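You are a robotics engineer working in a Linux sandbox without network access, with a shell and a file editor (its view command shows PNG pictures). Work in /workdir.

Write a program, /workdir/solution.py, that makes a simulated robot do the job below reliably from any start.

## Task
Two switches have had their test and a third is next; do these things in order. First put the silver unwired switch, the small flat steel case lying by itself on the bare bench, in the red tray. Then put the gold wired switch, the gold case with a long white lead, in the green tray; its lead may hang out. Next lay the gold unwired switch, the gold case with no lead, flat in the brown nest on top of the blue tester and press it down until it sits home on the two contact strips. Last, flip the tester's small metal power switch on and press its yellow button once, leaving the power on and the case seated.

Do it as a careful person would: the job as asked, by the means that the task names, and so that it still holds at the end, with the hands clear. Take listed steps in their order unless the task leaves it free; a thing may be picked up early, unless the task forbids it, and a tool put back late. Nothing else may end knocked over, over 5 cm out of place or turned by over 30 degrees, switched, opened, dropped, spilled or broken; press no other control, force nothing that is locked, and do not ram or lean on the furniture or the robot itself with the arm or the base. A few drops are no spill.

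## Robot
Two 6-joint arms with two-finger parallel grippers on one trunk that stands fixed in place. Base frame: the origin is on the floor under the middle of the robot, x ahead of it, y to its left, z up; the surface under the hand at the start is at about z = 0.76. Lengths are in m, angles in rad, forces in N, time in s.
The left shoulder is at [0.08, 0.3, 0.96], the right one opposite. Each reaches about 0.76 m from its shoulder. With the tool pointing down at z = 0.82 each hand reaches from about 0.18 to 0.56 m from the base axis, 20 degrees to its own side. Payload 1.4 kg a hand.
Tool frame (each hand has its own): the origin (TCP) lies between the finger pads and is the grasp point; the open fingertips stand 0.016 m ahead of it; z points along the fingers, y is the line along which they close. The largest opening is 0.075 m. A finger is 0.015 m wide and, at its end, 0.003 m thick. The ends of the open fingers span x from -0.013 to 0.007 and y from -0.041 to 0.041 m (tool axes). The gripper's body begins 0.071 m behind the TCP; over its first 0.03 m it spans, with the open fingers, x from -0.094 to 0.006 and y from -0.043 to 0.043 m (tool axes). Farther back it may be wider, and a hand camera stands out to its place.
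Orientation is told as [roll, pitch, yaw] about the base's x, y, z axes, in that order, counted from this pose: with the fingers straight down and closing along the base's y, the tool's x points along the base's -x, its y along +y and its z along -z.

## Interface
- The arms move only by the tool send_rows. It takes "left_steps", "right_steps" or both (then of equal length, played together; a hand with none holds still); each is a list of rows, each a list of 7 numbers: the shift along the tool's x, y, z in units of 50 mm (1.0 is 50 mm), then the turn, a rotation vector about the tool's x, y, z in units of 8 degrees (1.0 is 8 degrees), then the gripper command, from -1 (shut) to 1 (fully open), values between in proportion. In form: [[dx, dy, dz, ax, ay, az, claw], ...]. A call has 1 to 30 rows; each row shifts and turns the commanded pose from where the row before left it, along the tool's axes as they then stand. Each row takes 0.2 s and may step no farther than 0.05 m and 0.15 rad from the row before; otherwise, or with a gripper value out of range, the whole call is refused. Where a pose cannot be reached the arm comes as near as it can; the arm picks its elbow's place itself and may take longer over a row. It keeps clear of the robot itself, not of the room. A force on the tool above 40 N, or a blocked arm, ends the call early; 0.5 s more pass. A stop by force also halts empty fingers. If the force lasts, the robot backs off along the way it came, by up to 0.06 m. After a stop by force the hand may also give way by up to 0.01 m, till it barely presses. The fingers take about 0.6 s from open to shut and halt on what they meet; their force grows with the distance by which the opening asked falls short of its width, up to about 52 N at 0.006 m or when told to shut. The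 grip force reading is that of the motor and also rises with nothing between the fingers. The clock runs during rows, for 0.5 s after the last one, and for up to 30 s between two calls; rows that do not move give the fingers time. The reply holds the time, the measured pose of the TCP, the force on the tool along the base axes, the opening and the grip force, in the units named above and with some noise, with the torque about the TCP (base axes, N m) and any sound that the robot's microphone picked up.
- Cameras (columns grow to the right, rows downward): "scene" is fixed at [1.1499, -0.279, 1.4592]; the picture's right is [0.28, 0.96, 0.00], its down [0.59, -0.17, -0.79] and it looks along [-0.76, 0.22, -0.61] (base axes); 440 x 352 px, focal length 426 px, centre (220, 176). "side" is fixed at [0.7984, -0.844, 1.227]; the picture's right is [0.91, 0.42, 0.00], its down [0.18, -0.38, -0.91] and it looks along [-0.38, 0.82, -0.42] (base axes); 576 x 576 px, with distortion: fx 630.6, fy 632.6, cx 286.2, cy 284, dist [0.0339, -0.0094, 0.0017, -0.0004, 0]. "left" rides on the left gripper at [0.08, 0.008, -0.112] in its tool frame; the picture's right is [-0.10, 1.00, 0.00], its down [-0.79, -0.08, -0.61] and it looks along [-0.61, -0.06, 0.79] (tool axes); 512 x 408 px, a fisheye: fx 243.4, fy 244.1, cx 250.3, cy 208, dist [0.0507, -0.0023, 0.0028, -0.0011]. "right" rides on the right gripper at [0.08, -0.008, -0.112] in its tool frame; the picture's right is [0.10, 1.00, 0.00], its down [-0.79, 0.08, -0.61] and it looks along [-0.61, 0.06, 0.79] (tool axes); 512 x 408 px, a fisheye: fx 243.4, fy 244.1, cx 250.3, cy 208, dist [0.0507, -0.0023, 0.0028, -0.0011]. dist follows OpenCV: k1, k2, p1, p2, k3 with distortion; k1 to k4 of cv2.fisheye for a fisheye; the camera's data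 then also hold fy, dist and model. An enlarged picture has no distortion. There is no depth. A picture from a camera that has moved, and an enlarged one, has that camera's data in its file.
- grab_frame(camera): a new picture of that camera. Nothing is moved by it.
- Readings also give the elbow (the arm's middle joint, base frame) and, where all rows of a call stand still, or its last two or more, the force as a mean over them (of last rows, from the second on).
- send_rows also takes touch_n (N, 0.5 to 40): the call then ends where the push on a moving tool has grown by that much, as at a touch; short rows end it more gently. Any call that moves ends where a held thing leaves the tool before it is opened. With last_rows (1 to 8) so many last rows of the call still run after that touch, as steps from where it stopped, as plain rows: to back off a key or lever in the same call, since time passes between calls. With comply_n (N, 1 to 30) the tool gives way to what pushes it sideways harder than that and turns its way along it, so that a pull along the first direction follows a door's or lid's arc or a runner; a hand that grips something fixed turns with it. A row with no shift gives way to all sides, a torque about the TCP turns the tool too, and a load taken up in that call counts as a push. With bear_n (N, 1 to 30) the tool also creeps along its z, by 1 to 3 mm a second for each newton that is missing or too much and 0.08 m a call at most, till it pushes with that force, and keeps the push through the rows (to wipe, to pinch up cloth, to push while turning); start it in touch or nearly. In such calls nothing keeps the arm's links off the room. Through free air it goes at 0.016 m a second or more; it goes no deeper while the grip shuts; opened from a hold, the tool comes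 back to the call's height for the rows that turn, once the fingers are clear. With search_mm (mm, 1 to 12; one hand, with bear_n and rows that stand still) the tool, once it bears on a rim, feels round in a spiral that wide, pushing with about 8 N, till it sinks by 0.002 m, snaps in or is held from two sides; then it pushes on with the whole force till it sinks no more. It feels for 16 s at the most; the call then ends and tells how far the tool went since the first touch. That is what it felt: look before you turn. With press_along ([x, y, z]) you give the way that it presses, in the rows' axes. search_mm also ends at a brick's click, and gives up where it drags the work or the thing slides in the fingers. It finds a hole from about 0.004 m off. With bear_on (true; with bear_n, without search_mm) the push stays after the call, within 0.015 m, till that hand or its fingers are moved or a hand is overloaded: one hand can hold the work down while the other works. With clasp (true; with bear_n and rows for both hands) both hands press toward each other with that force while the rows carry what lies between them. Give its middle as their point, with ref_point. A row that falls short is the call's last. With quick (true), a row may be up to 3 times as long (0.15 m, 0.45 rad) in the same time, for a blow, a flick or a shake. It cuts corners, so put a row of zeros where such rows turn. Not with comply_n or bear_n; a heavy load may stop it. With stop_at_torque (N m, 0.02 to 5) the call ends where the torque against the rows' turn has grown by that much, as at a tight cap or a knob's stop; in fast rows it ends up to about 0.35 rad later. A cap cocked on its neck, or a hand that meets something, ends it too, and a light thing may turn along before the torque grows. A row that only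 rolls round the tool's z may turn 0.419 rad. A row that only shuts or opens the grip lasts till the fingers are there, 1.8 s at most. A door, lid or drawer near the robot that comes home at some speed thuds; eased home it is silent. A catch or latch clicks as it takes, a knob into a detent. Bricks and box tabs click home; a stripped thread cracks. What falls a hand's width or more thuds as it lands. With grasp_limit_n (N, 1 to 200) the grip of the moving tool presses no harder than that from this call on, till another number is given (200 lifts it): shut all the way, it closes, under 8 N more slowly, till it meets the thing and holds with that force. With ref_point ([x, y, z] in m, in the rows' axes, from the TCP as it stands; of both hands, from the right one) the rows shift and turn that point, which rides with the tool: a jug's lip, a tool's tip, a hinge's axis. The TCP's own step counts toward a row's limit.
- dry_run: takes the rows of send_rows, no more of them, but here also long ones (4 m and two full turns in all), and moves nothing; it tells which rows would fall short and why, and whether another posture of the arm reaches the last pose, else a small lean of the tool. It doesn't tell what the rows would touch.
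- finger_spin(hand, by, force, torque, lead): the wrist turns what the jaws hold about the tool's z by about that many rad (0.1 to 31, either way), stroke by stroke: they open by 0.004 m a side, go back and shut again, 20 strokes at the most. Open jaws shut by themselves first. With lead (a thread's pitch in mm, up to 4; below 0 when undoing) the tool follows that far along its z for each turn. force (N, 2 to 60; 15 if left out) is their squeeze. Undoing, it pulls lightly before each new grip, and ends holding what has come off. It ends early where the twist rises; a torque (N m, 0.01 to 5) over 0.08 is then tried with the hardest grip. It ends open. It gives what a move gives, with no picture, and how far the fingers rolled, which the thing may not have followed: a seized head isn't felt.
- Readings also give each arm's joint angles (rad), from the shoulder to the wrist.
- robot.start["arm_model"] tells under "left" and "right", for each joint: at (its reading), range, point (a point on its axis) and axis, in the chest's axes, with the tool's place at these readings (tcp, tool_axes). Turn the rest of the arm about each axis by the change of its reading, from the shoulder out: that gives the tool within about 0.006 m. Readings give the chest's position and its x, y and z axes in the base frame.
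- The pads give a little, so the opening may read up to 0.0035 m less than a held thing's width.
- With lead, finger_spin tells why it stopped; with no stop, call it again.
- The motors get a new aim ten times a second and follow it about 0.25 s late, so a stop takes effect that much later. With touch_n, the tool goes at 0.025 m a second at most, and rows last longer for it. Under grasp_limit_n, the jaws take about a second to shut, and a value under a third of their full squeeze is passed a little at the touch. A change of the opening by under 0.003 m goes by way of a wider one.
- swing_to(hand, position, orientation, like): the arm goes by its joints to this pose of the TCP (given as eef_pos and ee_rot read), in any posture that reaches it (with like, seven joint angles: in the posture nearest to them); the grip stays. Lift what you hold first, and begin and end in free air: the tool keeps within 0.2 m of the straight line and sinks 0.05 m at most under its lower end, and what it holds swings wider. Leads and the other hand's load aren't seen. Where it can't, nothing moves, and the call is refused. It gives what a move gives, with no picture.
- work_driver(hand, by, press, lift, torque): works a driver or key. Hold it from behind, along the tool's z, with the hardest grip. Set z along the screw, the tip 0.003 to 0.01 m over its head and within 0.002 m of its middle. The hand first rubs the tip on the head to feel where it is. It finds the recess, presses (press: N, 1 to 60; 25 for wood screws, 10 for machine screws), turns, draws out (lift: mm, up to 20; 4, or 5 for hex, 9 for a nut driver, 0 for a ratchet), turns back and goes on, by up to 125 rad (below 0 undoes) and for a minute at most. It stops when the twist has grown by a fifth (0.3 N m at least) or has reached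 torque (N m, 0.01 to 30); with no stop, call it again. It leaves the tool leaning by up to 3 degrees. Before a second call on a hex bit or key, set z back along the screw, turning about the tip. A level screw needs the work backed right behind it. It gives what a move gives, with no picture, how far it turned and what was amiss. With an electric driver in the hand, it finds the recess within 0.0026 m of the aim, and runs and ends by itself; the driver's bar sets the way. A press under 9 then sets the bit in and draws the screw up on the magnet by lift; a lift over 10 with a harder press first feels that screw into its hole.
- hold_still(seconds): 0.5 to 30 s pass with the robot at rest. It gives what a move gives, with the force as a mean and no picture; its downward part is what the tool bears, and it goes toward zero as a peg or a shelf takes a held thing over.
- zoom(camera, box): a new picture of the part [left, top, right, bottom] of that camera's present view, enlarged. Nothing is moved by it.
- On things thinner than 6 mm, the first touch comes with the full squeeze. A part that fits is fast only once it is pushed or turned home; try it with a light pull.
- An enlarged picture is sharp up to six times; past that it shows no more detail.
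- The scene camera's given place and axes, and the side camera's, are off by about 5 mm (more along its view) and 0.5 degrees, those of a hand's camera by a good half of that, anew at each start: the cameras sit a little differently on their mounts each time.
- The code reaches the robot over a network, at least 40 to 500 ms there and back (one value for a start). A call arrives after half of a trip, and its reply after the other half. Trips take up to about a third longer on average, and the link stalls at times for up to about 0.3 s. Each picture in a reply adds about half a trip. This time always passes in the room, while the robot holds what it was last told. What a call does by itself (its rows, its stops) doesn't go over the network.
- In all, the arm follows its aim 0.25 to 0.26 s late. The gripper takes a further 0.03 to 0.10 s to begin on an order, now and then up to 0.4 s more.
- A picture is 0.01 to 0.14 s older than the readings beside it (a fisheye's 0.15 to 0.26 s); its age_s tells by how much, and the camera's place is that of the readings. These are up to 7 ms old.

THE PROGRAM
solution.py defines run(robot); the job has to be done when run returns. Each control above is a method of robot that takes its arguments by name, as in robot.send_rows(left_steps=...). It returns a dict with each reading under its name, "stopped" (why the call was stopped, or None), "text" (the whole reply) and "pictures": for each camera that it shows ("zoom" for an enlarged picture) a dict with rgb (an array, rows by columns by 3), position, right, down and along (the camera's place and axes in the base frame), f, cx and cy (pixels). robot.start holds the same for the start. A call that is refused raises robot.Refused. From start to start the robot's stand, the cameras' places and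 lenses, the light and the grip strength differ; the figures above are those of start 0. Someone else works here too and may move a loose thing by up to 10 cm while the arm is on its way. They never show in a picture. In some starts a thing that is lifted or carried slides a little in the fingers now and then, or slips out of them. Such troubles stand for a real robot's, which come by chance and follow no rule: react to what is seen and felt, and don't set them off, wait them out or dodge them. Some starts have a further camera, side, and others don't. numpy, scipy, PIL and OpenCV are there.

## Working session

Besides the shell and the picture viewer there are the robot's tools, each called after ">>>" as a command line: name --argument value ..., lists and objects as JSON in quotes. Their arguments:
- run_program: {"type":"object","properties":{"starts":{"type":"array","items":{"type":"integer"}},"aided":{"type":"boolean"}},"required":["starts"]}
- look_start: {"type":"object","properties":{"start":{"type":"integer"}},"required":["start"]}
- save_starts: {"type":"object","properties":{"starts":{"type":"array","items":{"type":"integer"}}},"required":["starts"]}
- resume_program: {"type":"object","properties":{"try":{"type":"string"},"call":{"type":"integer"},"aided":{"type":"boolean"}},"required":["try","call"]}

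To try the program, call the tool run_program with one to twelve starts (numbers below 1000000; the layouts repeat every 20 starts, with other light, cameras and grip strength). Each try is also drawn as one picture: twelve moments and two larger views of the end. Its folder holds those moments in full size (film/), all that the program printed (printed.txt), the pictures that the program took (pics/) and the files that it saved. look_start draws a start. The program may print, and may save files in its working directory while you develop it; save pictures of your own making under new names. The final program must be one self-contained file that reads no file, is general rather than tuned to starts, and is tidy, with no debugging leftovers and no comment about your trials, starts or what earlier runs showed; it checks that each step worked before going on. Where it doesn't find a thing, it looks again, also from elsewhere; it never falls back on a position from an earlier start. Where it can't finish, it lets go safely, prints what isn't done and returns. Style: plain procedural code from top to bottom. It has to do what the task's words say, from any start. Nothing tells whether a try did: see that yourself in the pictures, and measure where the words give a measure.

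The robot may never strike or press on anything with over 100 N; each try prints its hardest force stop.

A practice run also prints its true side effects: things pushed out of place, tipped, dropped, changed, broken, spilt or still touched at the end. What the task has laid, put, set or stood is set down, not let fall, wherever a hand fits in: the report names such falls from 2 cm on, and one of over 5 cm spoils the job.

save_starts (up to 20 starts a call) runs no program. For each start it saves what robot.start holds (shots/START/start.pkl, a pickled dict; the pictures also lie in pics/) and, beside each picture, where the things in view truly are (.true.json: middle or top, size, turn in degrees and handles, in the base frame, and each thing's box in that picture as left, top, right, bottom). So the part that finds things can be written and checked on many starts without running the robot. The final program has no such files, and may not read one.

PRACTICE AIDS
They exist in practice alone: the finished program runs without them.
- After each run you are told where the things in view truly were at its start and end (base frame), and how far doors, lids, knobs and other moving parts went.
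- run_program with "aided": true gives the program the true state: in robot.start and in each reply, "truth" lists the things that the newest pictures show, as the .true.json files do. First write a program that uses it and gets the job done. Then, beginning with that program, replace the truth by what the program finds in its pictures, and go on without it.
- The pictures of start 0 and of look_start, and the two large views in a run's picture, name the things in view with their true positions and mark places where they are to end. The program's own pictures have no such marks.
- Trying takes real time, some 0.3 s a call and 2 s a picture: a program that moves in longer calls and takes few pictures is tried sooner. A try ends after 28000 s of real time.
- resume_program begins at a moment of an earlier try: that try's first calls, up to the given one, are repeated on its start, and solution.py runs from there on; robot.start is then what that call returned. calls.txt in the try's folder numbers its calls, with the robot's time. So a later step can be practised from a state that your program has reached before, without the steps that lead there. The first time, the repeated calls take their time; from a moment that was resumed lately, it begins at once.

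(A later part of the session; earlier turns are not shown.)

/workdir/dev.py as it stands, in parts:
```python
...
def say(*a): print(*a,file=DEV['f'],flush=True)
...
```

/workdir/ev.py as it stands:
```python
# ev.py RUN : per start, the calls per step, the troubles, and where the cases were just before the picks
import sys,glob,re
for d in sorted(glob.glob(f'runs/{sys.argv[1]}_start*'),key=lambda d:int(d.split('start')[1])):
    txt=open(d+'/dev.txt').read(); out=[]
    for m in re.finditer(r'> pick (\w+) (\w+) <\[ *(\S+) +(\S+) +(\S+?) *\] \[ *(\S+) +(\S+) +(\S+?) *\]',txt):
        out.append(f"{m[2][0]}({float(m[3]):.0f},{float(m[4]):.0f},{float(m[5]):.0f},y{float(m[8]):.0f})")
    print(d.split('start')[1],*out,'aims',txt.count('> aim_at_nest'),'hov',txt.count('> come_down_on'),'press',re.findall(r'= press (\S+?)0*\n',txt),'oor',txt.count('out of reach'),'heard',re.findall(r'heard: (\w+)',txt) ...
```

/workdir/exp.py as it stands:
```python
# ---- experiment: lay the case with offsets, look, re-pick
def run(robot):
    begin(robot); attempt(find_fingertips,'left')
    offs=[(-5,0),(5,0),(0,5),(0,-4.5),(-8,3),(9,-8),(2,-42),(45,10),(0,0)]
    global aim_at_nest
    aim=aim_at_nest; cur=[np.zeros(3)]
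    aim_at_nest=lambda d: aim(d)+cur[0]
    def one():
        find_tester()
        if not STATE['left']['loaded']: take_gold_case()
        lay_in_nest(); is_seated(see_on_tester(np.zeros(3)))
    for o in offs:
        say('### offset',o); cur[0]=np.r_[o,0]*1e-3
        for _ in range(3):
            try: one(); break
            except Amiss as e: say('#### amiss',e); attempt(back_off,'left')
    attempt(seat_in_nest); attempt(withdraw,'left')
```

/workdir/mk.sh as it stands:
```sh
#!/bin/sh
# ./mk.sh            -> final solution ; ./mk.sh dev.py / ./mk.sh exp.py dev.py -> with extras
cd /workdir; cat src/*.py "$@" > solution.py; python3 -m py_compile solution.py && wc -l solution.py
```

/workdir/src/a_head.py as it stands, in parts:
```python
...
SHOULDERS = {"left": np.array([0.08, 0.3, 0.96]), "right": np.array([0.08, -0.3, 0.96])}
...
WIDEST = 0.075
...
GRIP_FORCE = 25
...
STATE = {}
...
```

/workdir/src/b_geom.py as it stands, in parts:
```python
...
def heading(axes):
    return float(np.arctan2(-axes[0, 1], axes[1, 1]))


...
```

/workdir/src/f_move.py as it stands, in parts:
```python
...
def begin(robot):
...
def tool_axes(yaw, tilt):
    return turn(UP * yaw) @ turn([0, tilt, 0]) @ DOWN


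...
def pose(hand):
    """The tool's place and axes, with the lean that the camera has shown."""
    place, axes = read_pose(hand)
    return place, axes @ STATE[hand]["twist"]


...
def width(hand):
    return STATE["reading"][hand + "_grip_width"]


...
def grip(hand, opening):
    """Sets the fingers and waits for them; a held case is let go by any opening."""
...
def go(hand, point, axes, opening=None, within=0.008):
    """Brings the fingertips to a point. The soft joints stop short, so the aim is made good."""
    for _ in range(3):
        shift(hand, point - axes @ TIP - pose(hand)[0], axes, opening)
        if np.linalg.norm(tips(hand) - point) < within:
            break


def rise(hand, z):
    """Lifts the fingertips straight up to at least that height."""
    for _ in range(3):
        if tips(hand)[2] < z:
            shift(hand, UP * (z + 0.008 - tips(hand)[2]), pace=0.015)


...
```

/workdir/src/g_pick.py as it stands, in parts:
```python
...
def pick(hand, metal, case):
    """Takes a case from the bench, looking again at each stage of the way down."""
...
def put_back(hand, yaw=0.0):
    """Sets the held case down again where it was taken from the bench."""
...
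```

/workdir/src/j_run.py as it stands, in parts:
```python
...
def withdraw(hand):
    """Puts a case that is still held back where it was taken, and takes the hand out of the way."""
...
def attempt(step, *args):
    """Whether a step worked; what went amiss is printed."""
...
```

>>> run_program --starts '[28,29,30,31,32,33,34,35]'

```text
start 28: the program ran to its end; ended at 271 s after 229 calls; force stops 0; side effects: none; picture: runs/016_start28/film.png
truly, at the start (base frame, m): unwired switch middle [0.55, -0.18, 0.764], turned -90.0 degrees; red parts tray top [0.43, -0.1, 0.763], turned -90.0 degrees; wired switch middle [0.57, -0.29, 0.764], turned -90.0 degrees; green parts tray top [0.43, -0.35, 0.763], turned -90.0 degrees; unwired switch middle [0.51, 0.28, 0.764], turned -90.0 degrees; tester nest top [0.65, 0.282, 0.83], turned -90.0 degrees; tester power switch middle [0.643, 0.157, 0.839], turned to -18.0 degrees (shut -18.0, open 18.0); test button middle [0.647, 0.21, 0.827], slid to -0.0 (shut 0.0, open 0.004); parts tray middle [0.43, -0.35, 0.78], turned -90.0 degrees; parts tray middle [0.43, -0.1, 0.78], turned -90.0 degrees; wired switch middle [0.464, 0.599, 0.843], turned -47.0 degrees; cooling fan switch middle [0.66, -0.136, 0.852], turned to -18.0 degrees (shut -18.0, open 18.0); switch lead middle [0.699, -0.191, 0.812]; heat dial middle [0.664, -0.081, 0.845], turned to 0.0 degrees (shut 0.0, open 180.0); steel case middle [0.417, 0.631, 0.764], turned -110.0 degrees; switch bunch middle [0.623, 0.58, 0.789], turned -90.0 degrees
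truly, at the end (base frame, m): unwired switch middle [0.428, -0.097, 0.768], turned -87.0 degrees; red parts tray top [0.43, -0.1, 0.763], turned -90.0 degrees; wired switch middle [0.417, -0.356, 0.77], turned -94.0 degrees; green parts tray top [0.432, -0.353, 0.763], turned -90.0 degrees; unwired switch middle [0.648, 0.282, 0.834], turned -89.0 degrees; tester nest top [0.65, 0.282, 0.83], turned -90.0 degrees; tester power switch middle [0.651, 0.157, 0.839], turned to 18.0 degrees (shut -18.0, open 18.0); test button middle [0.647, 0.21, 0.827], slid to -0.0 (shut 0.0, open 0.004); parts tray middle [0.432, -0.353, 0.78], turned -90.0 degrees; switch lead middle [0.555, -0.264, 0.821]; parts tray middle [0.43, -0.1, 0.78], turned -90.0 degrees; cooling fan switch middle [0.66, -0.136, 0.852], turned to -18.0 degrees (shut -18.0, open 18.0); wired switch middle [0.464, 0.599, 0.843], turned -47.0 degrees; heat dial middle [0.664, -0.081, 0.845], turned to 0.0 degrees (shut 0.0, open 180.0); switch bunch middle [0.623, 0.58, 0.789], turned -90.0 degrees; switch bunch middle [0.686, 0.532, 0.805], turned -90.0 degrees
truly, parts that move: tester power switch turns from -18 (shut) to 18 (open) degrees: -18 at the start, -18 to 18 on the way, 18 at the end; test button slides from 0 (shut) to 4 (open) mm: -0 at the start, -0 to 4 on the way, -0 at the end; cooling fan switch turns from -18 (shut) to 18 (open) degrees: -18 at the start, -18 to -18 on the way, -18 at the end; heat dial turns from 0 (shut) to 180 (open) degrees: 0 at the start, 0 to 0 on the way, 0 at the end

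start 29: the program ran to its end; ended at 297 s after 233 calls; force stops 0; side effects: none; picture: runs/016_start29/film.png
truly, at the start (base frame, m): unwired switch middle [0.55, -0.23, 0.764], turned -90.0 degrees; red parts tray top [0.43, -0.15, 0.763], turned -90.0 degrees; wired switch middle [0.57, -0.34, 0.764], turned -90.0 degrees; green parts tray top [0.43, -0.4, 0.763], turned -90.0 degrees; unwired switch middle [0.51, 0.23, 0.764], turned -90.0 degrees; tester nest top [0.65, 0.232, 0.83], turned -90.0 degrees; tester power switch middle [0.643, 0.107, 0.839], turned to -18.0 degrees (shut -18.0, open 18.0); test button middle [0.647, 0.16, 0.827], slid to -0.0 (shut 0.0, open 0.004); parts tray middle [0.43, -0.4, 0.78], turned -90.0 degrees; parts tray middle [0.43, -0.15, 0.78], turned -90.0 degrees; wired switch middle [0.464, 0.549, 0.843], turned -47.0 degrees; cooling fan switch middle [0.66, -0.186, 0.852], turned to -18.0 degrees (shut -18.0, open 18.0); steel case middle [0.417, 0.581, 0.764], turned -110.0 degrees; switch lead middle [0.699, -0.241, 0.812]; heat dial middle [0.664, -0.131, 0.845], turned to 0.0 degrees (shut 0.0, open 180.0); wired switch middle [0.477, 0.6, 0.805], turned -159.0 degrees
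truly, at the end (base frame, m): unwired switch middle [0.43, -0.149, 0.768], turned -90.0 degrees; red parts tray top [0.432, -0.15, 0.763], turned -90.0 degrees; wired switch middle [0.42, -0.401, 0.77], turned -94.0 degrees; green parts tray top [0.433, -0.401, 0.763], turned -90.0 degrees; unwired switch middle [0.653, 0.232, 0.834], turned -90.0 degrees; tester nest top [0.65, 0.232, 0.83], turned -90.0 degrees; tester power switch middle [0.651, 0.107, 0.839], turned to 18.0 degrees (shut -18.0, open 18.0); test button middle [0.647, 0.16, 0.827], slid to -0.0 (shut 0.0, open 0.004); switch lead middle [0.558, -0.309, 0.822]; parts tray middle [0.433, -0.401, 0.78], turned -90.0 degrees; parts tray middle [0.432, -0.15, 0.78], turned -90.0 degrees; wired switch middle [0.464, 0.549, 0.843], turned -47.0 degrees; cooling fan switch middle [0.66, -0.186, 0.852], turned to -18.0 degrees (shut -18.0, open 18.0); heat dial middle [0.664, -0.131, 0.845], turned to 0.0 degrees (shut 0.0, open 180.0); switch bunch middle [0.623, 0.53, 0.789], turned -90.0 degrees; white sleeve bunch middle [0.625, 0.558, 0.822], turned -87.0 degrees
truly, parts that move: tester power switch turns from -18 (shut) to 18 (open) degrees: -18 at the start, -18 to 18 on the way, 18 at the end; test button slides from 0 (shut) to 4 (open) mm: -0 at the start, -0 to 4 on the way, -0 at the end; cooling fan switch turns from -18 (shut) to 18 (open) degrees: -18 at the start, -18 to -18 on the way, -18 at the end; heat dial turns from 0 (shut) to 180 (open) degrees: 0 at the start, 0 to 0 on the way, 0 at the end

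start 30: the program ran to its end; ended at 365 s after 257 calls; force stops 0; side effects: none; picture: runs/016_start30/film.png
truly, at the start (base frame, m): unwired switch middle [0.55, -0.13, 0.764], turned -90.0 degrees; red parts tray top [0.43, -0.05, 0.763], turned -90.0 degrees; wired switch middle [0.57, -0.24, 0.764], turned -90.0 degrees; green parts tray top [0.43, -0.3, 0.763], turned -90.0 degrees; unwired switch middle [0.51, 0.33, 0.764], turned -90.0 degrees; tester nest top [0.65, 0.332, 0.83], turned -90.0 degrees; tester power switch middle [0.643, 0.207, 0.839], turned to -18.0 degrees (shut -18.0, open 18.0); test button middle [0.647, 0.26, 0.827], slid to -0.0 (shut 0.0, open 0.004); parts tray middle [0.43, -0.3, 0.78], turned -90.0 degrees; parts tray middle [0.43, -0.05, 0.78], turned -90.0 degrees; cooling fan switch middle [0.66, -0.086, 0.852], turned to -18.0 degrees (shut -18.0, open 18.0); switch lead middle [0.699, -0.141, 0.812]; wired switch middle [0.464, 0.649, 0.843], turned -47.0 degrees; heat dial middle [0.664, -0.031, 0.845], turned to 0.0 degrees (shut 0.0, open 180.0); switch bunch middle [0.623, 0.63, 0.789], turned -90.0 degrees; switch bunch middle [0.686, 0.582, 0.805], turned -90.0 degrees
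truly, at the end (base frame, m): unwired switch middle [0.432, -0.053, 0.768], turned -90.0 degrees; red parts tray top [0.433, -0.053, 0.763], turned -90.0 degrees; wired switch middle [0.423, -0.298, 0.771], turned -96.0 degrees; green parts tray top [0.436, -0.297, 0.763], turned -90.0 degrees; unwired switch middle [0.651, 0.332, 0.834], turned -90.0 degrees; tester nest top [0.65, 0.332, 0.83], turned -90.0 degrees; tester power switch middle [0.651, 0.207, 0.839], turned to 18.0 degrees (shut -18.0, open 18.0); test button middle [0.647, 0.26, 0.827], slid to -0.0 (shut 0.0, open 0.004); parts tray middle [0.436, -0.297, 0.78], turned -90.0 degrees; switch lead middle [0.561, -0.209, 0.821]; parts tray middle [0.433, -0.053, 0.78], turned -90.0 degrees; cooling fan switch middle [0.66, -0.086, 0.852], turned to -18.0 degrees (shut -18.0, open 18.0); wired switch middle [0.464, 0.649, 0.843], turned -47.0 degrees; heat dial middle [0.664, -0.031, 0.845], turned to 0.0 degrees (shut 0.0, open 180.0); switch bunch middle [0.623, 0.63, 0.789], turned -90.0 degrees; switch bunch middle [0.686, 0.582, 0.805], turned -90.0 degrees
truly, parts that move: tester power switch turns from -18 (shut) to 18 (open) degrees: -18 at the start, -18 to 18 on the way, 18 at the end; test button slides from 0 (shut) to 4 (open) mm: -0 at the start, -0 to 4 on the way, -0 at the end; cooling fan switch turns from -18 (shut) to 18 (open) degrees: -18 at the start, -18 to -18 on the way, -18 at the end; heat dial turns from 0 (shut) to 180 (open) degrees: 0 at the start, 0 to 0 on the way, 0 at the end

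start 31: the program ran to its end; ended at 257 s after 224 calls; force stops 0; side effects: none; picture: runs/016_start31/film.png
truly, at the start (base frame, m): unwired switch middle [0.55, -0.18, 0.764], turned -90.0 degrees; red parts tray top [0.43, -0.1, 0.763], turned -90.0 degrees; wired switch middle [0.57, -0.29, 0.764], turned -90.0 degrees; green parts tray top [0.43, -0.35, 0.763], turned -90.0 degrees; unwired switch middle [0.51, 0.28, 0.764], turned -90.0 degrees; tester nest top [0.65, 0.282, 0.83], turned -90.0 degrees; tester power switch middle [0.643, 0.157, 0.839], turned to -18.0 degrees (shut -18.0, open 18.0); test button middle [0.647, 0.21, 0.827], slid to -0.0 (shut 0.0, open 0.004); parts tray middle [0.43, -0.35, 0.78], turned -90.0 degrees; parts tray middle [0.43, -0.1, 0.78], turned -90.0 degrees; wired switch middle [0.464, 0.599, 0.843], turned -47.0 degrees; cooling fan switch middle [0.66, -0.136, 0.852], turned to -18.0 degrees (shut -18.0, open 18.0); switch lead middle [0.699, -0.191, 0.812]; heat dial middle [0.664, -0.081, 0.845], turned to 0.0 degrees (shut 0.0, open 180.0); steel case middle [0.417, 0.631, 0.764], turned -110.0 degrees; switch bunch middle [0.623, 0.58, 0.789], turned -90.0 degrees
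truly, at the end (base frame, m): unwired switch middle [0.429, -0.1, 0.768], turned -89.0 degrees; red parts tray top [0.432, -0.102, 0.763], turned -90.0 degrees; wired switch middle [0.415, -0.354, 0.77], turned -95.0 degrees; green parts tray top [0.432, -0.35, 0.763], turned -90.0 degrees; unwired switch middle [0.649, 0.282, 0.834], turned -90.0 degrees; tester nest top [0.65, 0.282, 0.83], turned -90.0 degrees; tester power switch middle [0.651, 0.157, 0.839], turned to 18.0 degrees (shut -18.0, open 18.0); test button middle [0.647, 0.21, 0.827], slid to -0.0 (shut 0.0, open 0.004); parts tray middle [0.432, -0.35, 0.78], turned -90.0 degrees; switch lead middle [0.554, -0.265, 0.821]; parts tray middle [0.432, -0.102, 0.78], turned -90.0 degrees; cooling fan switch middle [0.66, -0.136, 0.852], turned to -18.0 degrees (shut -18.0, open 18.0); heat dial middle [0.664, -0.081, 0.845], turned to 0.0 degrees (shut 0.0, open 180.0); switch bunch middle [0.623, 0.58, 0.789], turned -90.0 degrees; switch bunch middle [0.686, 0.532, 0.805], turned -90.0 degrees; white sleeve bunch middle [0.625, 0.608, 0.822], turned -87.0 degrees
truly, parts that move: tester power switch turns from -18 (shut) to 18 (open) degrees: -18 at the start, -18 to 18 on the way, 18 at the end; test button slides from 0 (shut) to 4 (open) mm: -0 at the start, -0 to 4 on the way, -0 at the end; cooling fan switch turns from -18 (shut) to 18 (open) degrees: -18 at the start, -18 to -18 on the way, -18 at the end; heat dial turns from 0 (shut) to 180 (open) degrees: 0 at the start, 0 to 0 on the way, 0 at the end

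start 32: the program ran to its end; ended at 298 s after 239 calls; force stops 0; side effects: none; picture: runs/016_start32/film.png
truly, at the start (base frame, m): unwired switch middle [0.55, -0.23, 0.764], turned -90.0 degrees; red parts tray top [0.43, -0.15, 0.763], turned -90.0 degrees; wired switch middle [0.57, -0.34, 0.764], turned -90.0 degrees; green parts tray top [0.43, -0.4, 0.763], turned -90.0 degrees; unwired switch middle [0.51, 0.23, 0.764], turned -90.0 degrees; tester nest top [0.65, 0.232, 0.83], turned -90.0 degrees; tester power switch middle [0.643, 0.107, 0.839], turned to -18.0 degrees (shut -18.0, open 18.0); test button middle [0.647, 0.16, 0.827], slid to -0.0 (shut 0.0, open 0.004); parts tray middle [0.43, -0.4, 0.78], turned -90.0 degrees; parts tray middle [0.43, -0.15, 0.78], turned -90.0 degrees; wired switch middle [0.464, 0.549, 0.843], turned -47.0 degrees; cooling fan switch middle [0.66, -0.186, 0.852], turned to -18.0 degrees (shut -18.0, open 18.0); steel case middle [0.417, 0.581, 0.764], turned -110.0 degrees; switch lead middle [0.699, -0.241, 0.812]; heat dial middle [0.664, -0.131, 0.845], turned to 0.0 degrees (shut 0.0, open 180.0); wired switch middle [0.477, 0.6, 0.805], turned -159.0 degrees
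truly, at the end (base frame, m): unwired switch middle [0.427, -0.149, 0.768], turned -88.0 degrees; red parts tray top [0.431, -0.146, 0.763], turned -90.0 degrees; wired switch middle [0.421, -0.402, 0.77], turned -94.0 degrees; green parts tray top [0.434, -0.399, 0.763], turned -90.0 degrees; unwired switch middle [0.652, 0.232, 0.834], turned -90.0 degrees; tester nest top [0.65, 0.232, 0.83], turned -90.0 degrees; tester power switch middle [0.651, 0.107, 0.839], turned to 18.0 degrees (shut -18.0, open 18.0); test button middle [0.647, 0.16, 0.827], slid to -0.0 (shut 0.0, open 0.004); parts tray middle [0.434, -0.399, 0.78], turned -90.0 degrees; switch lead middle [0.558, -0.31, 0.822]; parts tray middle [0.431, -0.146, 0.78], turned -90.0 degrees; cooling fan switch middle [0.66, -0.186, 0.852], turned to -18.0 degrees (shut -18.0, open 18.0); heat dial middle [0.664, -0.131, 0.845], turned to 0.0 degrees (shut 0.0, open 180.0); switch bunch middle [0.623, 0.53, 0.789], turned -90.0 degrees; white sleeve bunch middle [0.625, 0.558, 0.822], turned -87.0 degrees; switch bunch middle [0.686, 0.482, 0.805], turned -90.0 degrees
truly, parts that move: tester power switch turns from -18 (shut) to 18 (open) degrees: -18 at the start, -18 to 18 on the way, 18 at the end; test button slides from 0 (shut) to 4 (open) mm: -0 at the start, -0 to 4 on the way, -0 at the end; cooling fan switch turns from -18 (shut) to 18 (open) degrees: -18 at the start, -18 to -18 on the way, -18 at the end; heat dial turns from 0 (shut) to 180 (open) degrees: 0 at the start, 0 to 0 on the way, 0 at the end

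start 33: the program ran to its end; ended at 277 s after 226 calls; force stops 0; side effects: none; picture: runs/016_start33/film.png
truly, at the start (base frame, m): unwired switch middle [0.55, -0.13, 0.764], turned -90.0 degrees; red parts tray top [0.43, -0.05, 0.763], turned -90.0 degrees; wired switch middle [0.57, -0.24, 0.764], turned -90.0 degrees; green parts tray top [0.43, -0.3, 0.763], turned -90.0 degrees; unwired switch middle [0.51, 0.33, 0.764], turned -90.0 degrees; tester nest top [0.65, 0.332, 0.83], turned -90.0 degrees; tester power switch middle [0.643, 0.207, 0.839], turned to -18.0 degrees (shut -18.0, open 18.0); test button middle [0.647, 0.26, 0.827], slid to -0.0 (shut 0.0, open 0.004); parts tray middle [0.43, -0.3, 0.78], turned -90.0 degrees; parts tray middle [0.43, -0.05, 0.78], turned -90.0 degrees; cooling fan switch middle [0.66, -0.086, 0.852], turned to -18.0 degrees (shut -18.0, open 18.0); switch lead middle [0.699, -0.141, 0.812]; wired switch middle [0.464, 0.649, 0.843], turned -47.0 degrees; heat dial middle [0.664, -0.031, 0.845], turned to 0.0 degrees (shut 0.0, open 180.0); switch bunch middle [0.623, 0.63, 0.789], turned -90.0 degrees; steel case middle [0.417, 0.681, 0.764], turned -110.0 degrees
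truly, at the end (base frame, m): unwired switch middle [0.427, -0.049, 0.768], turned -88.0 degrees; red parts tray top [0.43, -0.05, 0.763], turned -90.0 degrees; wired switch middle [0.42, -0.304, 0.77], turned -99.0 degrees; green parts tray top [0.436, -0.304, 0.763], turned -90.0 degrees; unwired switch middle [0.649, 0.331, 0.834], turned -90.0 degrees; tester nest top [0.65, 0.332, 0.83], turned -90.0 degrees; tester power switch middle [0.651, 0.207, 0.839], turned to 18.0 degrees (shut -18.0, open 18.0); test button middle [0.647, 0.26, 0.827], slid to -0.0 (shut 0.0, open 0.004); parts tray middle [0.436, -0.304, 0.78], turned -90.0 degrees; switch lead middle [0.558, -0.217, 0.821]; parts tray middle [0.43, -0.05, 0.78], turned -90.0 degrees; cooling fan switch middle [0.66, -0.086, 0.852], turned to -18.0 degrees (shut -18.0, open 18.0); wired switch middle [0.464, 0.649, 0.843], turned -47.0 degrees; heat dial middle [0.664, -0.031, 0.845], turned to 0.0 degrees (shut 0.0, open 180.0); switch bunch middle [0.623, 0.63, 0.789], turned -90.0 degrees; switch bunch middle [0.686, 0.582, 0.805], turned -90.0 degrees
truly, parts that move: tester power switch turns from -18 (shut) to 18 (open) degrees: -18 at the start, -18 to 18 on the way, 18 at the end; test button slides from 0 (shut) to 4 (open) mm: -0 at the start, -0 to 4 on the way, -0 at the end; cooling fan switch turns from -18 (shut) to 18 (open) degrees: -18 at the start, -18 to -18 on the way, -18 at the end; heat dial turns from 0 (shut) to 180 (open) degrees: 0 at the start, 0 to 0 on the way, 0 at the end

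start 34: the program ran to its end; ended at 281 s after 254 calls; force stops 0; side effects: none; picture: runs/016_start34/film.png
truly, at the start (base frame, m): unwired switch middle [0.55, -0.18, 0.764], turned -90.0 degrees; red parts tray top [0.43, -0.1, 0.763], turned -90.0 degrees; wired switch middle [0.57, -0.29, 0.764], turned -90.0 degrees; green parts tray top [0.43, -0.35, 0.763], turned -90.0 degrees; unwired switch middle [0.51, 0.28, 0.764], turned -90.0 degrees; tester nest top [0.65, 0.282, 0.83], turned -90.0 degrees; tester power switch middle [0.643, 0.157, 0.839], turned to -18.0 degrees (shut -18.0, open 18.0); test button middle [0.647, 0.21, 0.827], slid to -0.0 (shut 0.0, open 0.004); parts tray middle [0.43, -0.35, 0.78], turned -90.0 degrees; parts tray middle [0.43, -0.1, 0.78], turned -90.0 degrees; wired switch middle [0.464, 0.599, 0.843], turned -47.0 degrees; cooling fan switch middle [0.66, -0.136, 0.852], turned to -18.0 degrees (shut -18.0, open 18.0); switch lead middle [0.699, -0.191, 0.812]; heat dial middle [0.664, -0.081, 0.845], turned to 0.0 degrees (shut 0.0, open 180.0); steel case middle [0.417, 0.631, 0.764], turned -110.0 degrees; switch bunch middle [0.623, 0.58, 0.789], turned -90.0 degrees
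truly, at the end (base frame, m): unwired switch middle [0.429, -0.101, 0.768], turned -89.0 degrees; red parts tray top [0.43, -0.103, 0.763], turned -90.0 degrees; wired switch middle [0.423, -0.354, 0.771], turned -97.0 degrees; green parts tray top [0.436, -0.355, 0.763], turned -90.0 degrees; unwired switch middle [0.652, 0.281, 0.834], turned -90.0 degrees; tester nest top [0.65, 0.282, 0.83], turned -90.0 degrees; tester power switch middle [0.651, 0.157, 0.839], turned to 18.0 degrees (shut -18.0, open 18.0); test button middle [0.647, 0.21, 0.827], slid to -0.0 (shut 0.0, open 0.004); parts tray middle [0.436, -0.355, 0.78], turned -90.0 degrees; switch lead middle [0.561, -0.265, 0.821]; parts tray middle [0.43, -0.103, 0.78], turned -90.0 degrees; cooling fan switch middle [0.66, -0.136, 0.852], turned to -18.0 degrees (shut -18.0, open 18.0); heat dial middle [0.664, -0.081, 0.845], turned to 0.0 degrees (shut 0.0, open 180.0); switch bunch middle [0.623, 0.58, 0.789], turned -90.0 degrees; switch bunch middle [0.686, 0.532, 0.805], turned -90.0 degrees; white sleeve bunch middle [0.625, 0.608, 0.822], turned -87.0 degrees
truly, parts that move: tester power switch turns from -18 (shut) to 18 (open) degrees: -18 at the start, -18 to 18 on the way, 18 at the end; test button slides from 0 (shut) to 4 (open) mm: -0 at the start, -0 to 4 on the way, -0 at the end; cooling fan switch turns from -18 (shut) to 18 (open) degrees: -18 at the start, -18 to -18 on the way, -18 at the end; heat dial turns from 0 (shut) to 180 (open) degrees: 0 at the start, 0 to 0 on the way, 0 at the end

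start 35: the program ran to its end; ended at 322 s after 258 calls; force stops 0; side effects: none; picture: runs/016_start35/film.png
truly, at the start (base frame, m): unwired switch middle [0.55, -0.23, 0.764], turned -90.0 degrees; red parts tray top [0.43, -0.15, 0.763], turned -90.0 degrees; wired switch middle [0.57, -0.34, 0.764], turned -90.0 degrees; green parts tray top [0.43, -0.4, 0.763], turned -90.0 degrees; unwired switch middle [0.51, 0.23, 0.764], turned -90.0 degrees; tester nest top [0.65, 0.232, 0.83], turned -90.0 degrees; tester power switch middle [0.643, 0.107, 0.839], turned to -18.0 degrees (shut -18.0, open 18.0); test button middle [0.647, 0.16, 0.827], slid to -0.0 (shut 0.0, open 0.004); parts tray middle [0.43, -0.4, 0.78], turned -90.0 degrees; parts tray middle [0.43, -0.15, 0.78], turned -90.0 degrees; wired switch middle [0.464, 0.549, 0.843], turned -47.0 degrees; cooling fan switch middle [0.66, -0.186, 0.852], turned to -18.0 degrees (shut -18.0, open 18.0); steel case middle [0.417, 0.581, 0.764], turned -110.0 degrees; switch lead middle [0.699, -0.241, 0.812]; heat dial middle [0.664, -0.131, 0.845], turned to 0.0 degrees (shut 0.0, open 180.0); wired switch middle [0.477, 0.6, 0.805], turned -159.0 degrees
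truly, at the end (base frame, m): unwired switch middle [0.427, -0.15, 0.768], turned -91.0 degrees; red parts tray top [0.433, -0.152, 0.763], turned -90.0 degrees; wired switch middle [0.414, -0.404, 0.77], turned -96.0 degrees; green parts tray top [0.433, -0.401, 0.763], turned -90.0 degrees; unwired switch middle [0.652, 0.232, 0.834], turned -90.0 degrees; tester nest top [0.65, 0.232, 0.83], turned -90.0 degrees; tester power switch middle [0.651, 0.107, 0.839], turned to 17.9 degrees (shut -18.0, open 18.0); test button middle [0.647, 0.16, 0.827], slid to -0.0 (shut 0.0, open 0.004); switch lead middle [0.554, -0.316, 0.821]; parts tray middle [0.433, -0.401, 0.78], turned -90.0 degrees; parts tray middle [0.433, -0.152, 0.78], turned -90.0 degrees; cooling fan switch middle [0.66, -0.186, 0.852], turned to -18.0 degrees (shut -18.0, open 18.0); heat dial middle [0.664, -0.131, 0.845], turned to 0.0 degrees (shut 0.0, open 180.0); switch bunch middle [0.623, 0.53, 0.789], turned -90.0 degrees; white sleeve bunch middle [0.625, 0.558, 0.822], turned -87.0 degrees; switch bunch middle [0.686, 0.482, 0.805], turned -90.0 degrees
truly, parts that move: tester power switch turns from -18 (shut) to 18 (open) degrees: -18 at the start, -18 to 17.9 on the way, 17.9 at the end; test button slides from 0 (shut) to 4 (open) mm: -0 at the start, -0 to 4 on the way, -0 at the end; cooling fan switch turns from -18 (shut) to 18 (open) degrees: -18 at the start, -18 to -18 on the way, -18 at the end; heat dial turns from 0 (shut) to 180 (open) degrees: 0 at the start, 0 to 0 on the way, 0 at the end
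```

```bash
cd /workdir; python3 ev.py 016; cat runs/016_start*/printed.txt
```

```text
28 s(565,-178,778,y-4) g(576,-294,764,y-1) g(518,279,761,y-1) aims 3 hov 3 press ['8.93', '4.62'] oor 0 heard ['click', 'click'] []
29 s(551,-231,760,y1) g(576,-341,758,y2) g(513,231,768,y0) aims 3 hov 3 press ['9.', '4.19'] oor 0 heard ['click', 'click'] []
30 s(552,-137,762,y-2) g(579,-241,754,y0) g(514,328,773,y-0) aims 6 hov 3 press ['8.07', '4.23'] oor 0 heard ['click', 'click'] []
31 s(553,-180,769,y-2) g(579,-293,754,y-0) g(518,281,753,y1) aims 3 hov 3 press ['9.18', '6.11'] oor 1 heard ['click', 'click'] []
32 s(566,-221,773,y-0) g(570,-338,769,y-0) g(513,227,763,y-3) aims 3 hov 3 press ['8.32', '5.53'] oor 0 heard ['click', 'click'] []
33 s(555,-123,768,y-0) g(576,-241,763,y-0) g(506,334,760,y4) aims 3 hov 3 press ['9.62', '6.44'] oor 0 heard ['click', 'click'] []
34 s(571,-168,772,y-12) g(573,-291,769,y-0) g(514,283,762,y2) aims 6 hov 3 press ['9.18', '4.61'] oor 0 heard ['click', 'click'] []
35 s(556,-235,764,y3) g(570,-336,767,y2) g(516,231,762,y2) aims 6 hov 3 press ['10.18', '5.18'] oor 0 heard ['click', 'click'] []
```

View /workdir/runs/016_start30/film.png

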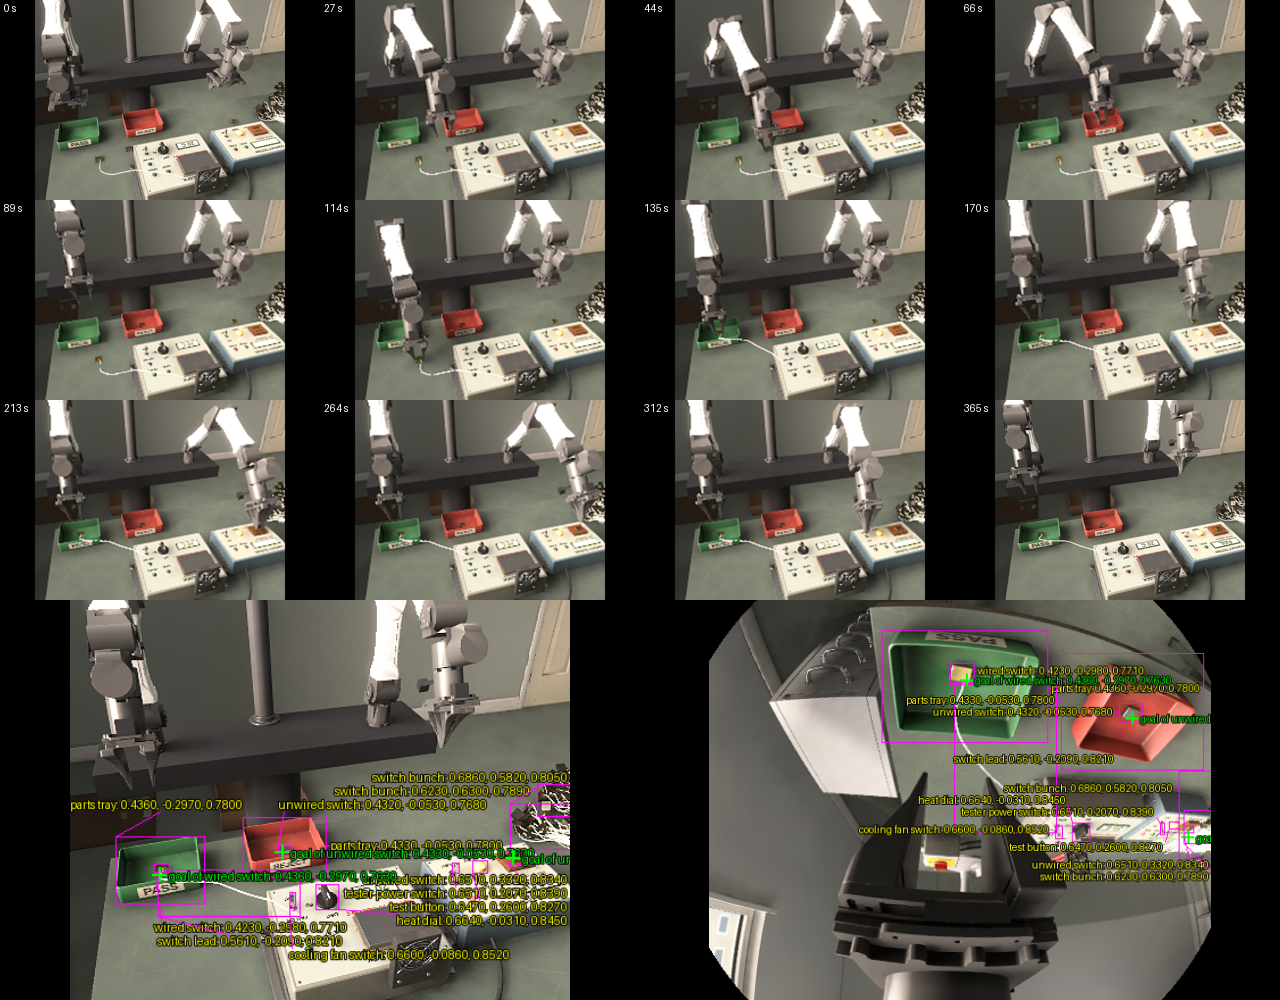

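```bash
cd /workdir && cat > inj.py <<'E'
# ---- experiment: injected slips and moved things (practice only)
import os
PLANS = eval(open('/workdir/plans.txt').read()) if os.path.exists('/workdir/plans.txt') else None
E
cat > mkinj.py <<'E'
# mkinj.py 'LIST OF PLANS' : plan is chosen by the layout (nest y) so that three plans can run in a call
import sys
plans=sys.argv[1]
open('inj.py','w').write('''# ---- experiment: injected slips and moved things (practice only)
PLANS='''+plans+'''
INJ=dict(n=0,which=None,plan=None)
_play=play
def play(hand,rows):
    if STATE[hand]['loaded'] and INJ['plan']:
        for s in INJ['plan'].get('slip',[]):   # [case, function name, nth long move, share]
            import inspect
            if s[0]==INJ['which'] and s[1] in [f.function for f in inspect.stack()] and inspect.stack()[2].function==s[2] and s[3] is not None:
                k=int(round(len(rows)*s[3])); s[3]=None
                if k: _play(hand,rows[:k])
                say('### SLIP',s)
                w=2*(width(hand)+0.004)/WIDEST-1
                STATE['robot'].send_rows(**{hand+'_steps':[[0,0,0,0,0,0,w]]*3},grasp_limit_n=GRIP_FORCE)
                rows=[np.zeros(6)]*2
    return _play(hand,rows)
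_find_case=find_case
def find_case(hand,metal,wired):
    INJ['which']=metal[0] if not wired else 'w'
    c=_find_case(hand,metal,wired)
    off=INJ['plan'] and INJ['plan'].get('belief',{}).pop(INJ['which'],None)
    if off:
        say('### BELIEF',off); c={**c,'centre':c['centre']+np.r_[off,0]}; STATE[hand]['case at']=c['centre']
    return c
_run0=run
def run(robot):
    t=robot.start['truth']; t=t if isinstance(t,list) else t['things']
    y=[x['top'][1] for x in t if x['name']=='red parts tray'][0]
    plan=PLANS[int(round((y+.15)/.05))%len(PLANS)]; say('### PLAN',plan)
    if plan.get('move'):
        begin(robot)
        for hand in SHOULDERS: attempt(find_fingertips,hand)
        for which,dx,dy,yaws in plan['move']:
            hand='left' if which=='g' else 'right'; STATE[hand]['case at']=None
            for i,yaw in enumerate(yaws):
                pick(hand,'silver' if which=='s' else 'gold',_find_case(hand,'silver' if which=='s' else 'gold',which=='w'))
                if i==len(yaws)-1: STATE[hand]['taken from']=STATE[hand]['taken from']+(dx,dy,0); rise(hand,.82)
                put_back(hand,heading(pose(hand)[1])+yaw)
        for hand in SHOULDERS:
            withdraw(hand); go(hand,np.array([.4,SHOULDERS[hand][1],.87]),tool_axes(0,0),WIDEST); grip(hand,WIDEST)
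        r=STATE['reading']
        robot.start={**r,'pictures':{h:robot.grab_frame(camera=h)['pictures'][h] for h in SHOULDERS}}
        say('### BEGIN')
    INJ['plan']=plan
    _run0(robot)
''')
E
python3 mkinj.py "[{'slip':[['s','bring_over_tray','go',1.0],['w','bring_over_tray','go',0.4],['g','lay_in_nest','go',0.5]]},{'slip':[['s','bring_over_tray','go',0.5],['w','bring_over_tray','go',1.0],['g','lay_in_nest','go',1.0]]},{'slip':[['s','bring_over_tray','rise',0.6],['w','bring_over_tray','rise',1.0],['g','lay_in_nest','go',0.85]],'belief':{'s':[-0.06,0.07],'w':[-0.03,-0.08],'g':[-0.07,-0.06]}}]" && ./mk.sh inj.py dev.py
```

```text
1338 solution.py
```

>>> run_program --starts '[0,1,2]' --aided true

```text
start 0: the program ran to its end; ended at 221 s after 178 calls; force stops 0; side effects: switch was dropped, not set down; unwired switch was let fall 3 cm into its place; wired switch was let fall 5 cm into its place; picture: runs/017_start0/film.png
truly, at the start (base frame, m): unwired switch middle [0.55, -0.23, 0.764], turned -90.0 degrees; red parts tray top [0.43, -0.15, 0.763], turned -90.0 degrees; wired switch middle [0.57, -0.34, 0.764], turned -90.0 degrees; green parts tray top [0.43, -0.4, 0.763], turned -90.0 degrees; unwired switch middle [0.51, 0.23, 0.764], turned -90.0 degrees; tester nest top [0.65, 0.232, 0.83], turned -90.0 degrees; tester power switch middle [0.643, 0.107, 0.839], turned to -18.0 degrees (shut -18.0, open 18.0); test button middle [0.647, 0.16, 0.827], slid to -0.0 (shut 0.0, open 0.004); parts tray middle [0.43, -0.4, 0.78], turned -90.0 degrees; parts tray middle [0.43, -0.15, 0.78], turned -90.0 degrees; wired switch middle [0.464, 0.549, 0.843], turned -47.0 degrees; cooling fan switch middle [0.66, -0.186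, 0.852], turned to -18.0 degrees (shut -18.0, open 18.0); steel case middle [0.417, 0.581, 0.764], turned -110.0 degrees; switch lead middle [0.699, -0.241, 0.812]; heat dial middle [0.664, -0.131, 0.845], turned to 0.0 degrees (shut 0.0, open 180.0); wired switch middle [0.477, 0.6, 0.805], turned -159.0 degrees
truly, at the end (base frame, m): unwired switch middle [0.44, -0.15, 0.773], turned -96.0 degrees; red parts tray top [0.43, -0.15, 0.763], turned -90.0 degrees; wired switch middle [0.507, -0.36, 0.765], turned -89.0 degrees; green parts tray top [0.43, -0.4, 0.763], turned -90.0 degrees; unwired switch middle [0.51, 0.23, 0.764], turned -90.0 degrees; tester nest top [0.65, 0.232, 0.83], turned -90.0 degrees; tester power switch middle [0.643, 0.107, 0.839], turned to -18.0 degrees (shut -18.0, open 18.0); test button middle [0.647, 0.16, 0.827], slid to -0.0 (shut 0.0, open 0.004); parts tray middle [0.43, -0.4, 0.78], turned -90.0 degrees; parts tray middle [0.43, -0.15, 0.78], turned -90.0 degrees; wired switch middle [0.464, 0.549, 0.843], turned -47.0 degrees; switch lead middle [0.65, -0.272, 0.807]; cooling fan switch middle [0.66, -0.186, 0.852], turned to -18.0 degrees (shut -18.0, open 18.0); heat dial middle [0.664, -0.131, 0.845], turned to 0.0 degrees (shut 0.0, open 180.0); steel case middle [0.417, 0.581, 0.764], turned -110.0 degrees; wired switch middle [0.477, 0.6, 0.805], turned -159.0 degrees
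truly, parts that move: tester power switch turns from -18 (shut) to 18 (open) degrees: -18 at the start, -18 to -18 on the way, -18 at the end; test button slides from 0 (shut) to 4 (open) mm: -0 at the start, -0 to -0 on the way, -0 at the end; cooling fan switch turns from -18 (shut) to 18 (open) degrees: -18 at the start, -18 to -18 on the way, -18 at the end; heat dial turns from 0 (shut) to 180 (open) degrees: 0 at the start, 0 to 0 on the way, 0 at the end
put_in_tray: the case slipped out of the fingers
put_in_tray: the case slipped out of the fingers
put_in_tray: the case was not found
put_in_tray: the case is no longer where it was
put_in_tray: the case is no longer where it was
put_in_tray: the case is no longer where it was
put_in_tray: the case is no longer where it was
Not done: gold wired switch in the green tray; gold unwired switch seated in the nest; power switch on; yellow button pressed

start 1: the program ran to its end; ended at 544 s after 381 calls; force stops 0; side effects: spare was dropped, not set down; unwired switch was let fall 5 cm into its place; picture: runs/017_start1/film.png
truly, at the start (base frame, m): unwired switch middle [0.55, -0.13, 0.764], turned -90.0 degrees; red parts tray top [0.43, -0.05, 0.763], turned -90.0 degrees; wired switch middle [0.57, -0.24, 0.764], turned -90.0 degrees; green parts tray top [0.43, -0.3, 0.763], turned -90.0 degrees; unwired switch middle [0.51, 0.33, 0.764], turned -90.0 degrees; tester nest top [0.65, 0.332, 0.83], turned -90.0 degrees; tester power switch middle [0.643, 0.207, 0.839], turned to -18.0 degrees (shut -18.0, open 18.0); test button middle [0.647, 0.26, 0.827], slid to -0.0 (shut 0.0, open 0.004); parts tray middle [0.43, -0.3, 0.78], turned -90.0 degrees; parts tray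 middle [0.43, -0.05, 0.78], turned -90.0 degrees; cooling fan switch middle [0.66, -0.086, 0.852], turned to -18.0 degrees (shut -18.0, open 18.0); switch lead middle [0.699, -0.141, 0.812]; wired switch middle [0.464, 0.649, 0.843], turned -47.0 degrees; heat dial middle [0.664, -0.031, 0.845], turned to 0.0 degrees (shut 0.0, open 180.0); switch bunch middle [0.623, 0.63, 0.789], turned -90.0 degrees; switch bunch middle [0.686, 0.582, 0.805], turned -90.0 degrees
truly, at the end (base frame, m): unwired switch middle [0.428, -0.051, 0.768], turned -87.0 degrees; red parts tray top [0.432, -0.053, 0.763], turned -90.0 degrees; wired switch middle [0.415, -0.306, 0.77], turned -97.0 degrees; green parts tray top [0.436, -0.305, 0.763], turned -90.0 degrees; unwired switch middle [0.651, 0.332, 0.834], turned 86.0 degrees; tester nest top [0.65, 0.332, 0.83], turned -90.0 degrees; tester power switch middle [0.651, 0.207, 0.839], turned to 18.0 degrees (shut -18.0, open 18.0); test button middle [0.647, 0.26, 0.827], slid to -0.0 (shut 0.0, open 0.004); parts tray middle [0.436, -0.305, 0.78], turned -90.0 degrees; switch lead middle [0.554, -0.218, 0.819]; parts tray middle [0.432, -0.053, 0.78], turned -90.0 degrees; cooling fan switch middle [0.66, -0.086, 0.852], turned to -18.0 degrees (shut -18.0, open 18.0); heat dial middle [0.664, -0.031, 0.845], turned to 0.0 degrees (shut 0.0, open 180.0); switch bunch middle [0.623, 0.63, 0.789], turned -90.0 degrees; switch bunch middle [0.686, 0.582, 0.805], turned -90.0 degrees; white sleeve bunch middle [0.625, 0.658, 0.822], turned -87.0 degrees
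truly, parts that move: tester power switch turns from -18 (shut) to 18 (open) degrees: -18 at the start, -18 to 18 on the way, 18 at the end; test button slides from 0 (shut) to 4 (open) mm: -0 at the start, -0 to 4 on the way, -0 at the end; cooling fan switch turns from -18 (shut) to 18 (open) degrees: -18 at the start, -18 to -18 on the way, -18 at the end; heat dial turns from 0 (shut) to 180 (open) degrees: 0 at the start, 0 to 0 on the way, 0 at the end
put_in_tray: the case is no longer where it was
put_in_tray: the case slipped out of the fingers
put_in_tray: the case is no longer where it was
put_in_tray: the case slipped out of the fingers
seat_in_nest: the case is no longer where it was
seat_in_nest: the case slipped out of the fingers

start 2: the program ran to its end; ended at 358 s after 317 calls; force stops 0; side effects: none; picture: runs/017_start2/film.png
truly, at the start (base frame, m): unwired switch middle [0.5, -0.13, 0.764], turned -90.0 degrees; red parts tray top [0.38, -0.05, 0.763], turned -90.0 degrees; wired switch middle [0.52, -0.24, 0.764], turned -90.0 degrees; green parts tray top [0.38, -0.3, 0.763], turned -90.0 degrees; unwired switch middle [0.46, 0.33, 0.764], turned -90.0 degrees; tester nest top [0.6, 0.332, 0.83], turned -90.0 degrees; tester power switch middle [0.593, 0.207, 0.839], turned to -18.0 degrees (shut -18.0, open 18.0); test button middle [0.597, 0.26, 0.827], slid to -0.0 (shut 0.0, open 0.004); parts tray middle [0.38, -0.3, 0.78], turned -90.0 degrees; parts tray middle [0.38, -0.05, 0.78], turned -90.0 degrees; cooling fan switch middle [0.61, -0.086, 0.852], turned to -18.0 degrees (shut -18.0, open 18.0); switch lead middle [0.649, -0.141, 0.812]; heat dial middle [0.614, -0.031, 0.845], turned to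 0.0 degrees (shut 0.0, open 180.0); wired switch middle [0.414, 0.649, 0.843], turned -47.0 degrees; switch bunch middle [0.636, 0.582, 0.805], turned -90.0 degrees; switch bunch middle [0.573, 0.63, 0.789], turned -90.0 degrees
truly, at the end (base frame, m): unwired switch middle [0.5, -0.13, 0.764], turned -90.0 degrees; red parts tray top [0.38, -0.05, 0.763], turned -90.0 degrees; wired switch middle [0.373, -0.305, 0.771], turned -97.0 degrees; green parts tray top [0.384, -0.305, 0.763], turned -90.0 degrees; unwired switch middle [0.6, 0.331, 0.834], turned -91.0 degrees; tester nest top [0.6, 0.332, 0.83], turned -90.0 degrees; tester power switch middle [0.601, 0.207, 0.839], turned to 18.0 degrees (shut -18.0, open 18.0); test button middle [0.597, 0.26, 0.827], slid to -0.0 (shut 0.0, open 0.004); parts tray middle [0.384, -0.305, 0.78], turned -90.0 degrees; switch lead middle [0.51, -0.214, 0.822]; parts tray middle [0.38, -0.05, 0.78], turned -90.0 degrees; cooling fan switch middle [0.61, -0.086, 0.852], turned to -18.0 degrees (shut -18.0, open 18.0); heat dial middle [0.614, -0.031, 0.845], turned to 0.0 degrees (shut 0.0, open 180.0); wired switch middle [0.414, 0.649, 0.843], turned -47.0 degrees; switch bunch middle [0.636, 0.582, 0.805], turned -90.0 degrees; switch bunch middle [0.573, 0.63, 0.789], turned -90.0 degrees
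truly, parts that move: tester power switch turns from -18 (shut) to 18 (open) degrees: -18 at the start, -18 to 18 on the way, 18 at the end; test button slides from 0 (shut) to 4 (open) mm: -0 at the start, -0 to 4 on the way, -0 at the end; cooling fan switch turns from -18 (shut) to 18 (open) degrees: -18 at the start, -18 to -18 on the way, -18 at the end; heat dial turns from 0 (shut) to 180 (open) degrees: 0 at the start, 0 to 0 on the way, 0 at the end
put_in_tray: the case is no longer where it was
put_in_tray: the case slipped out of the fingers
seat_in_nest: the case is no longer where it was
seat_in_nest: the case slipped out of the fingers
```

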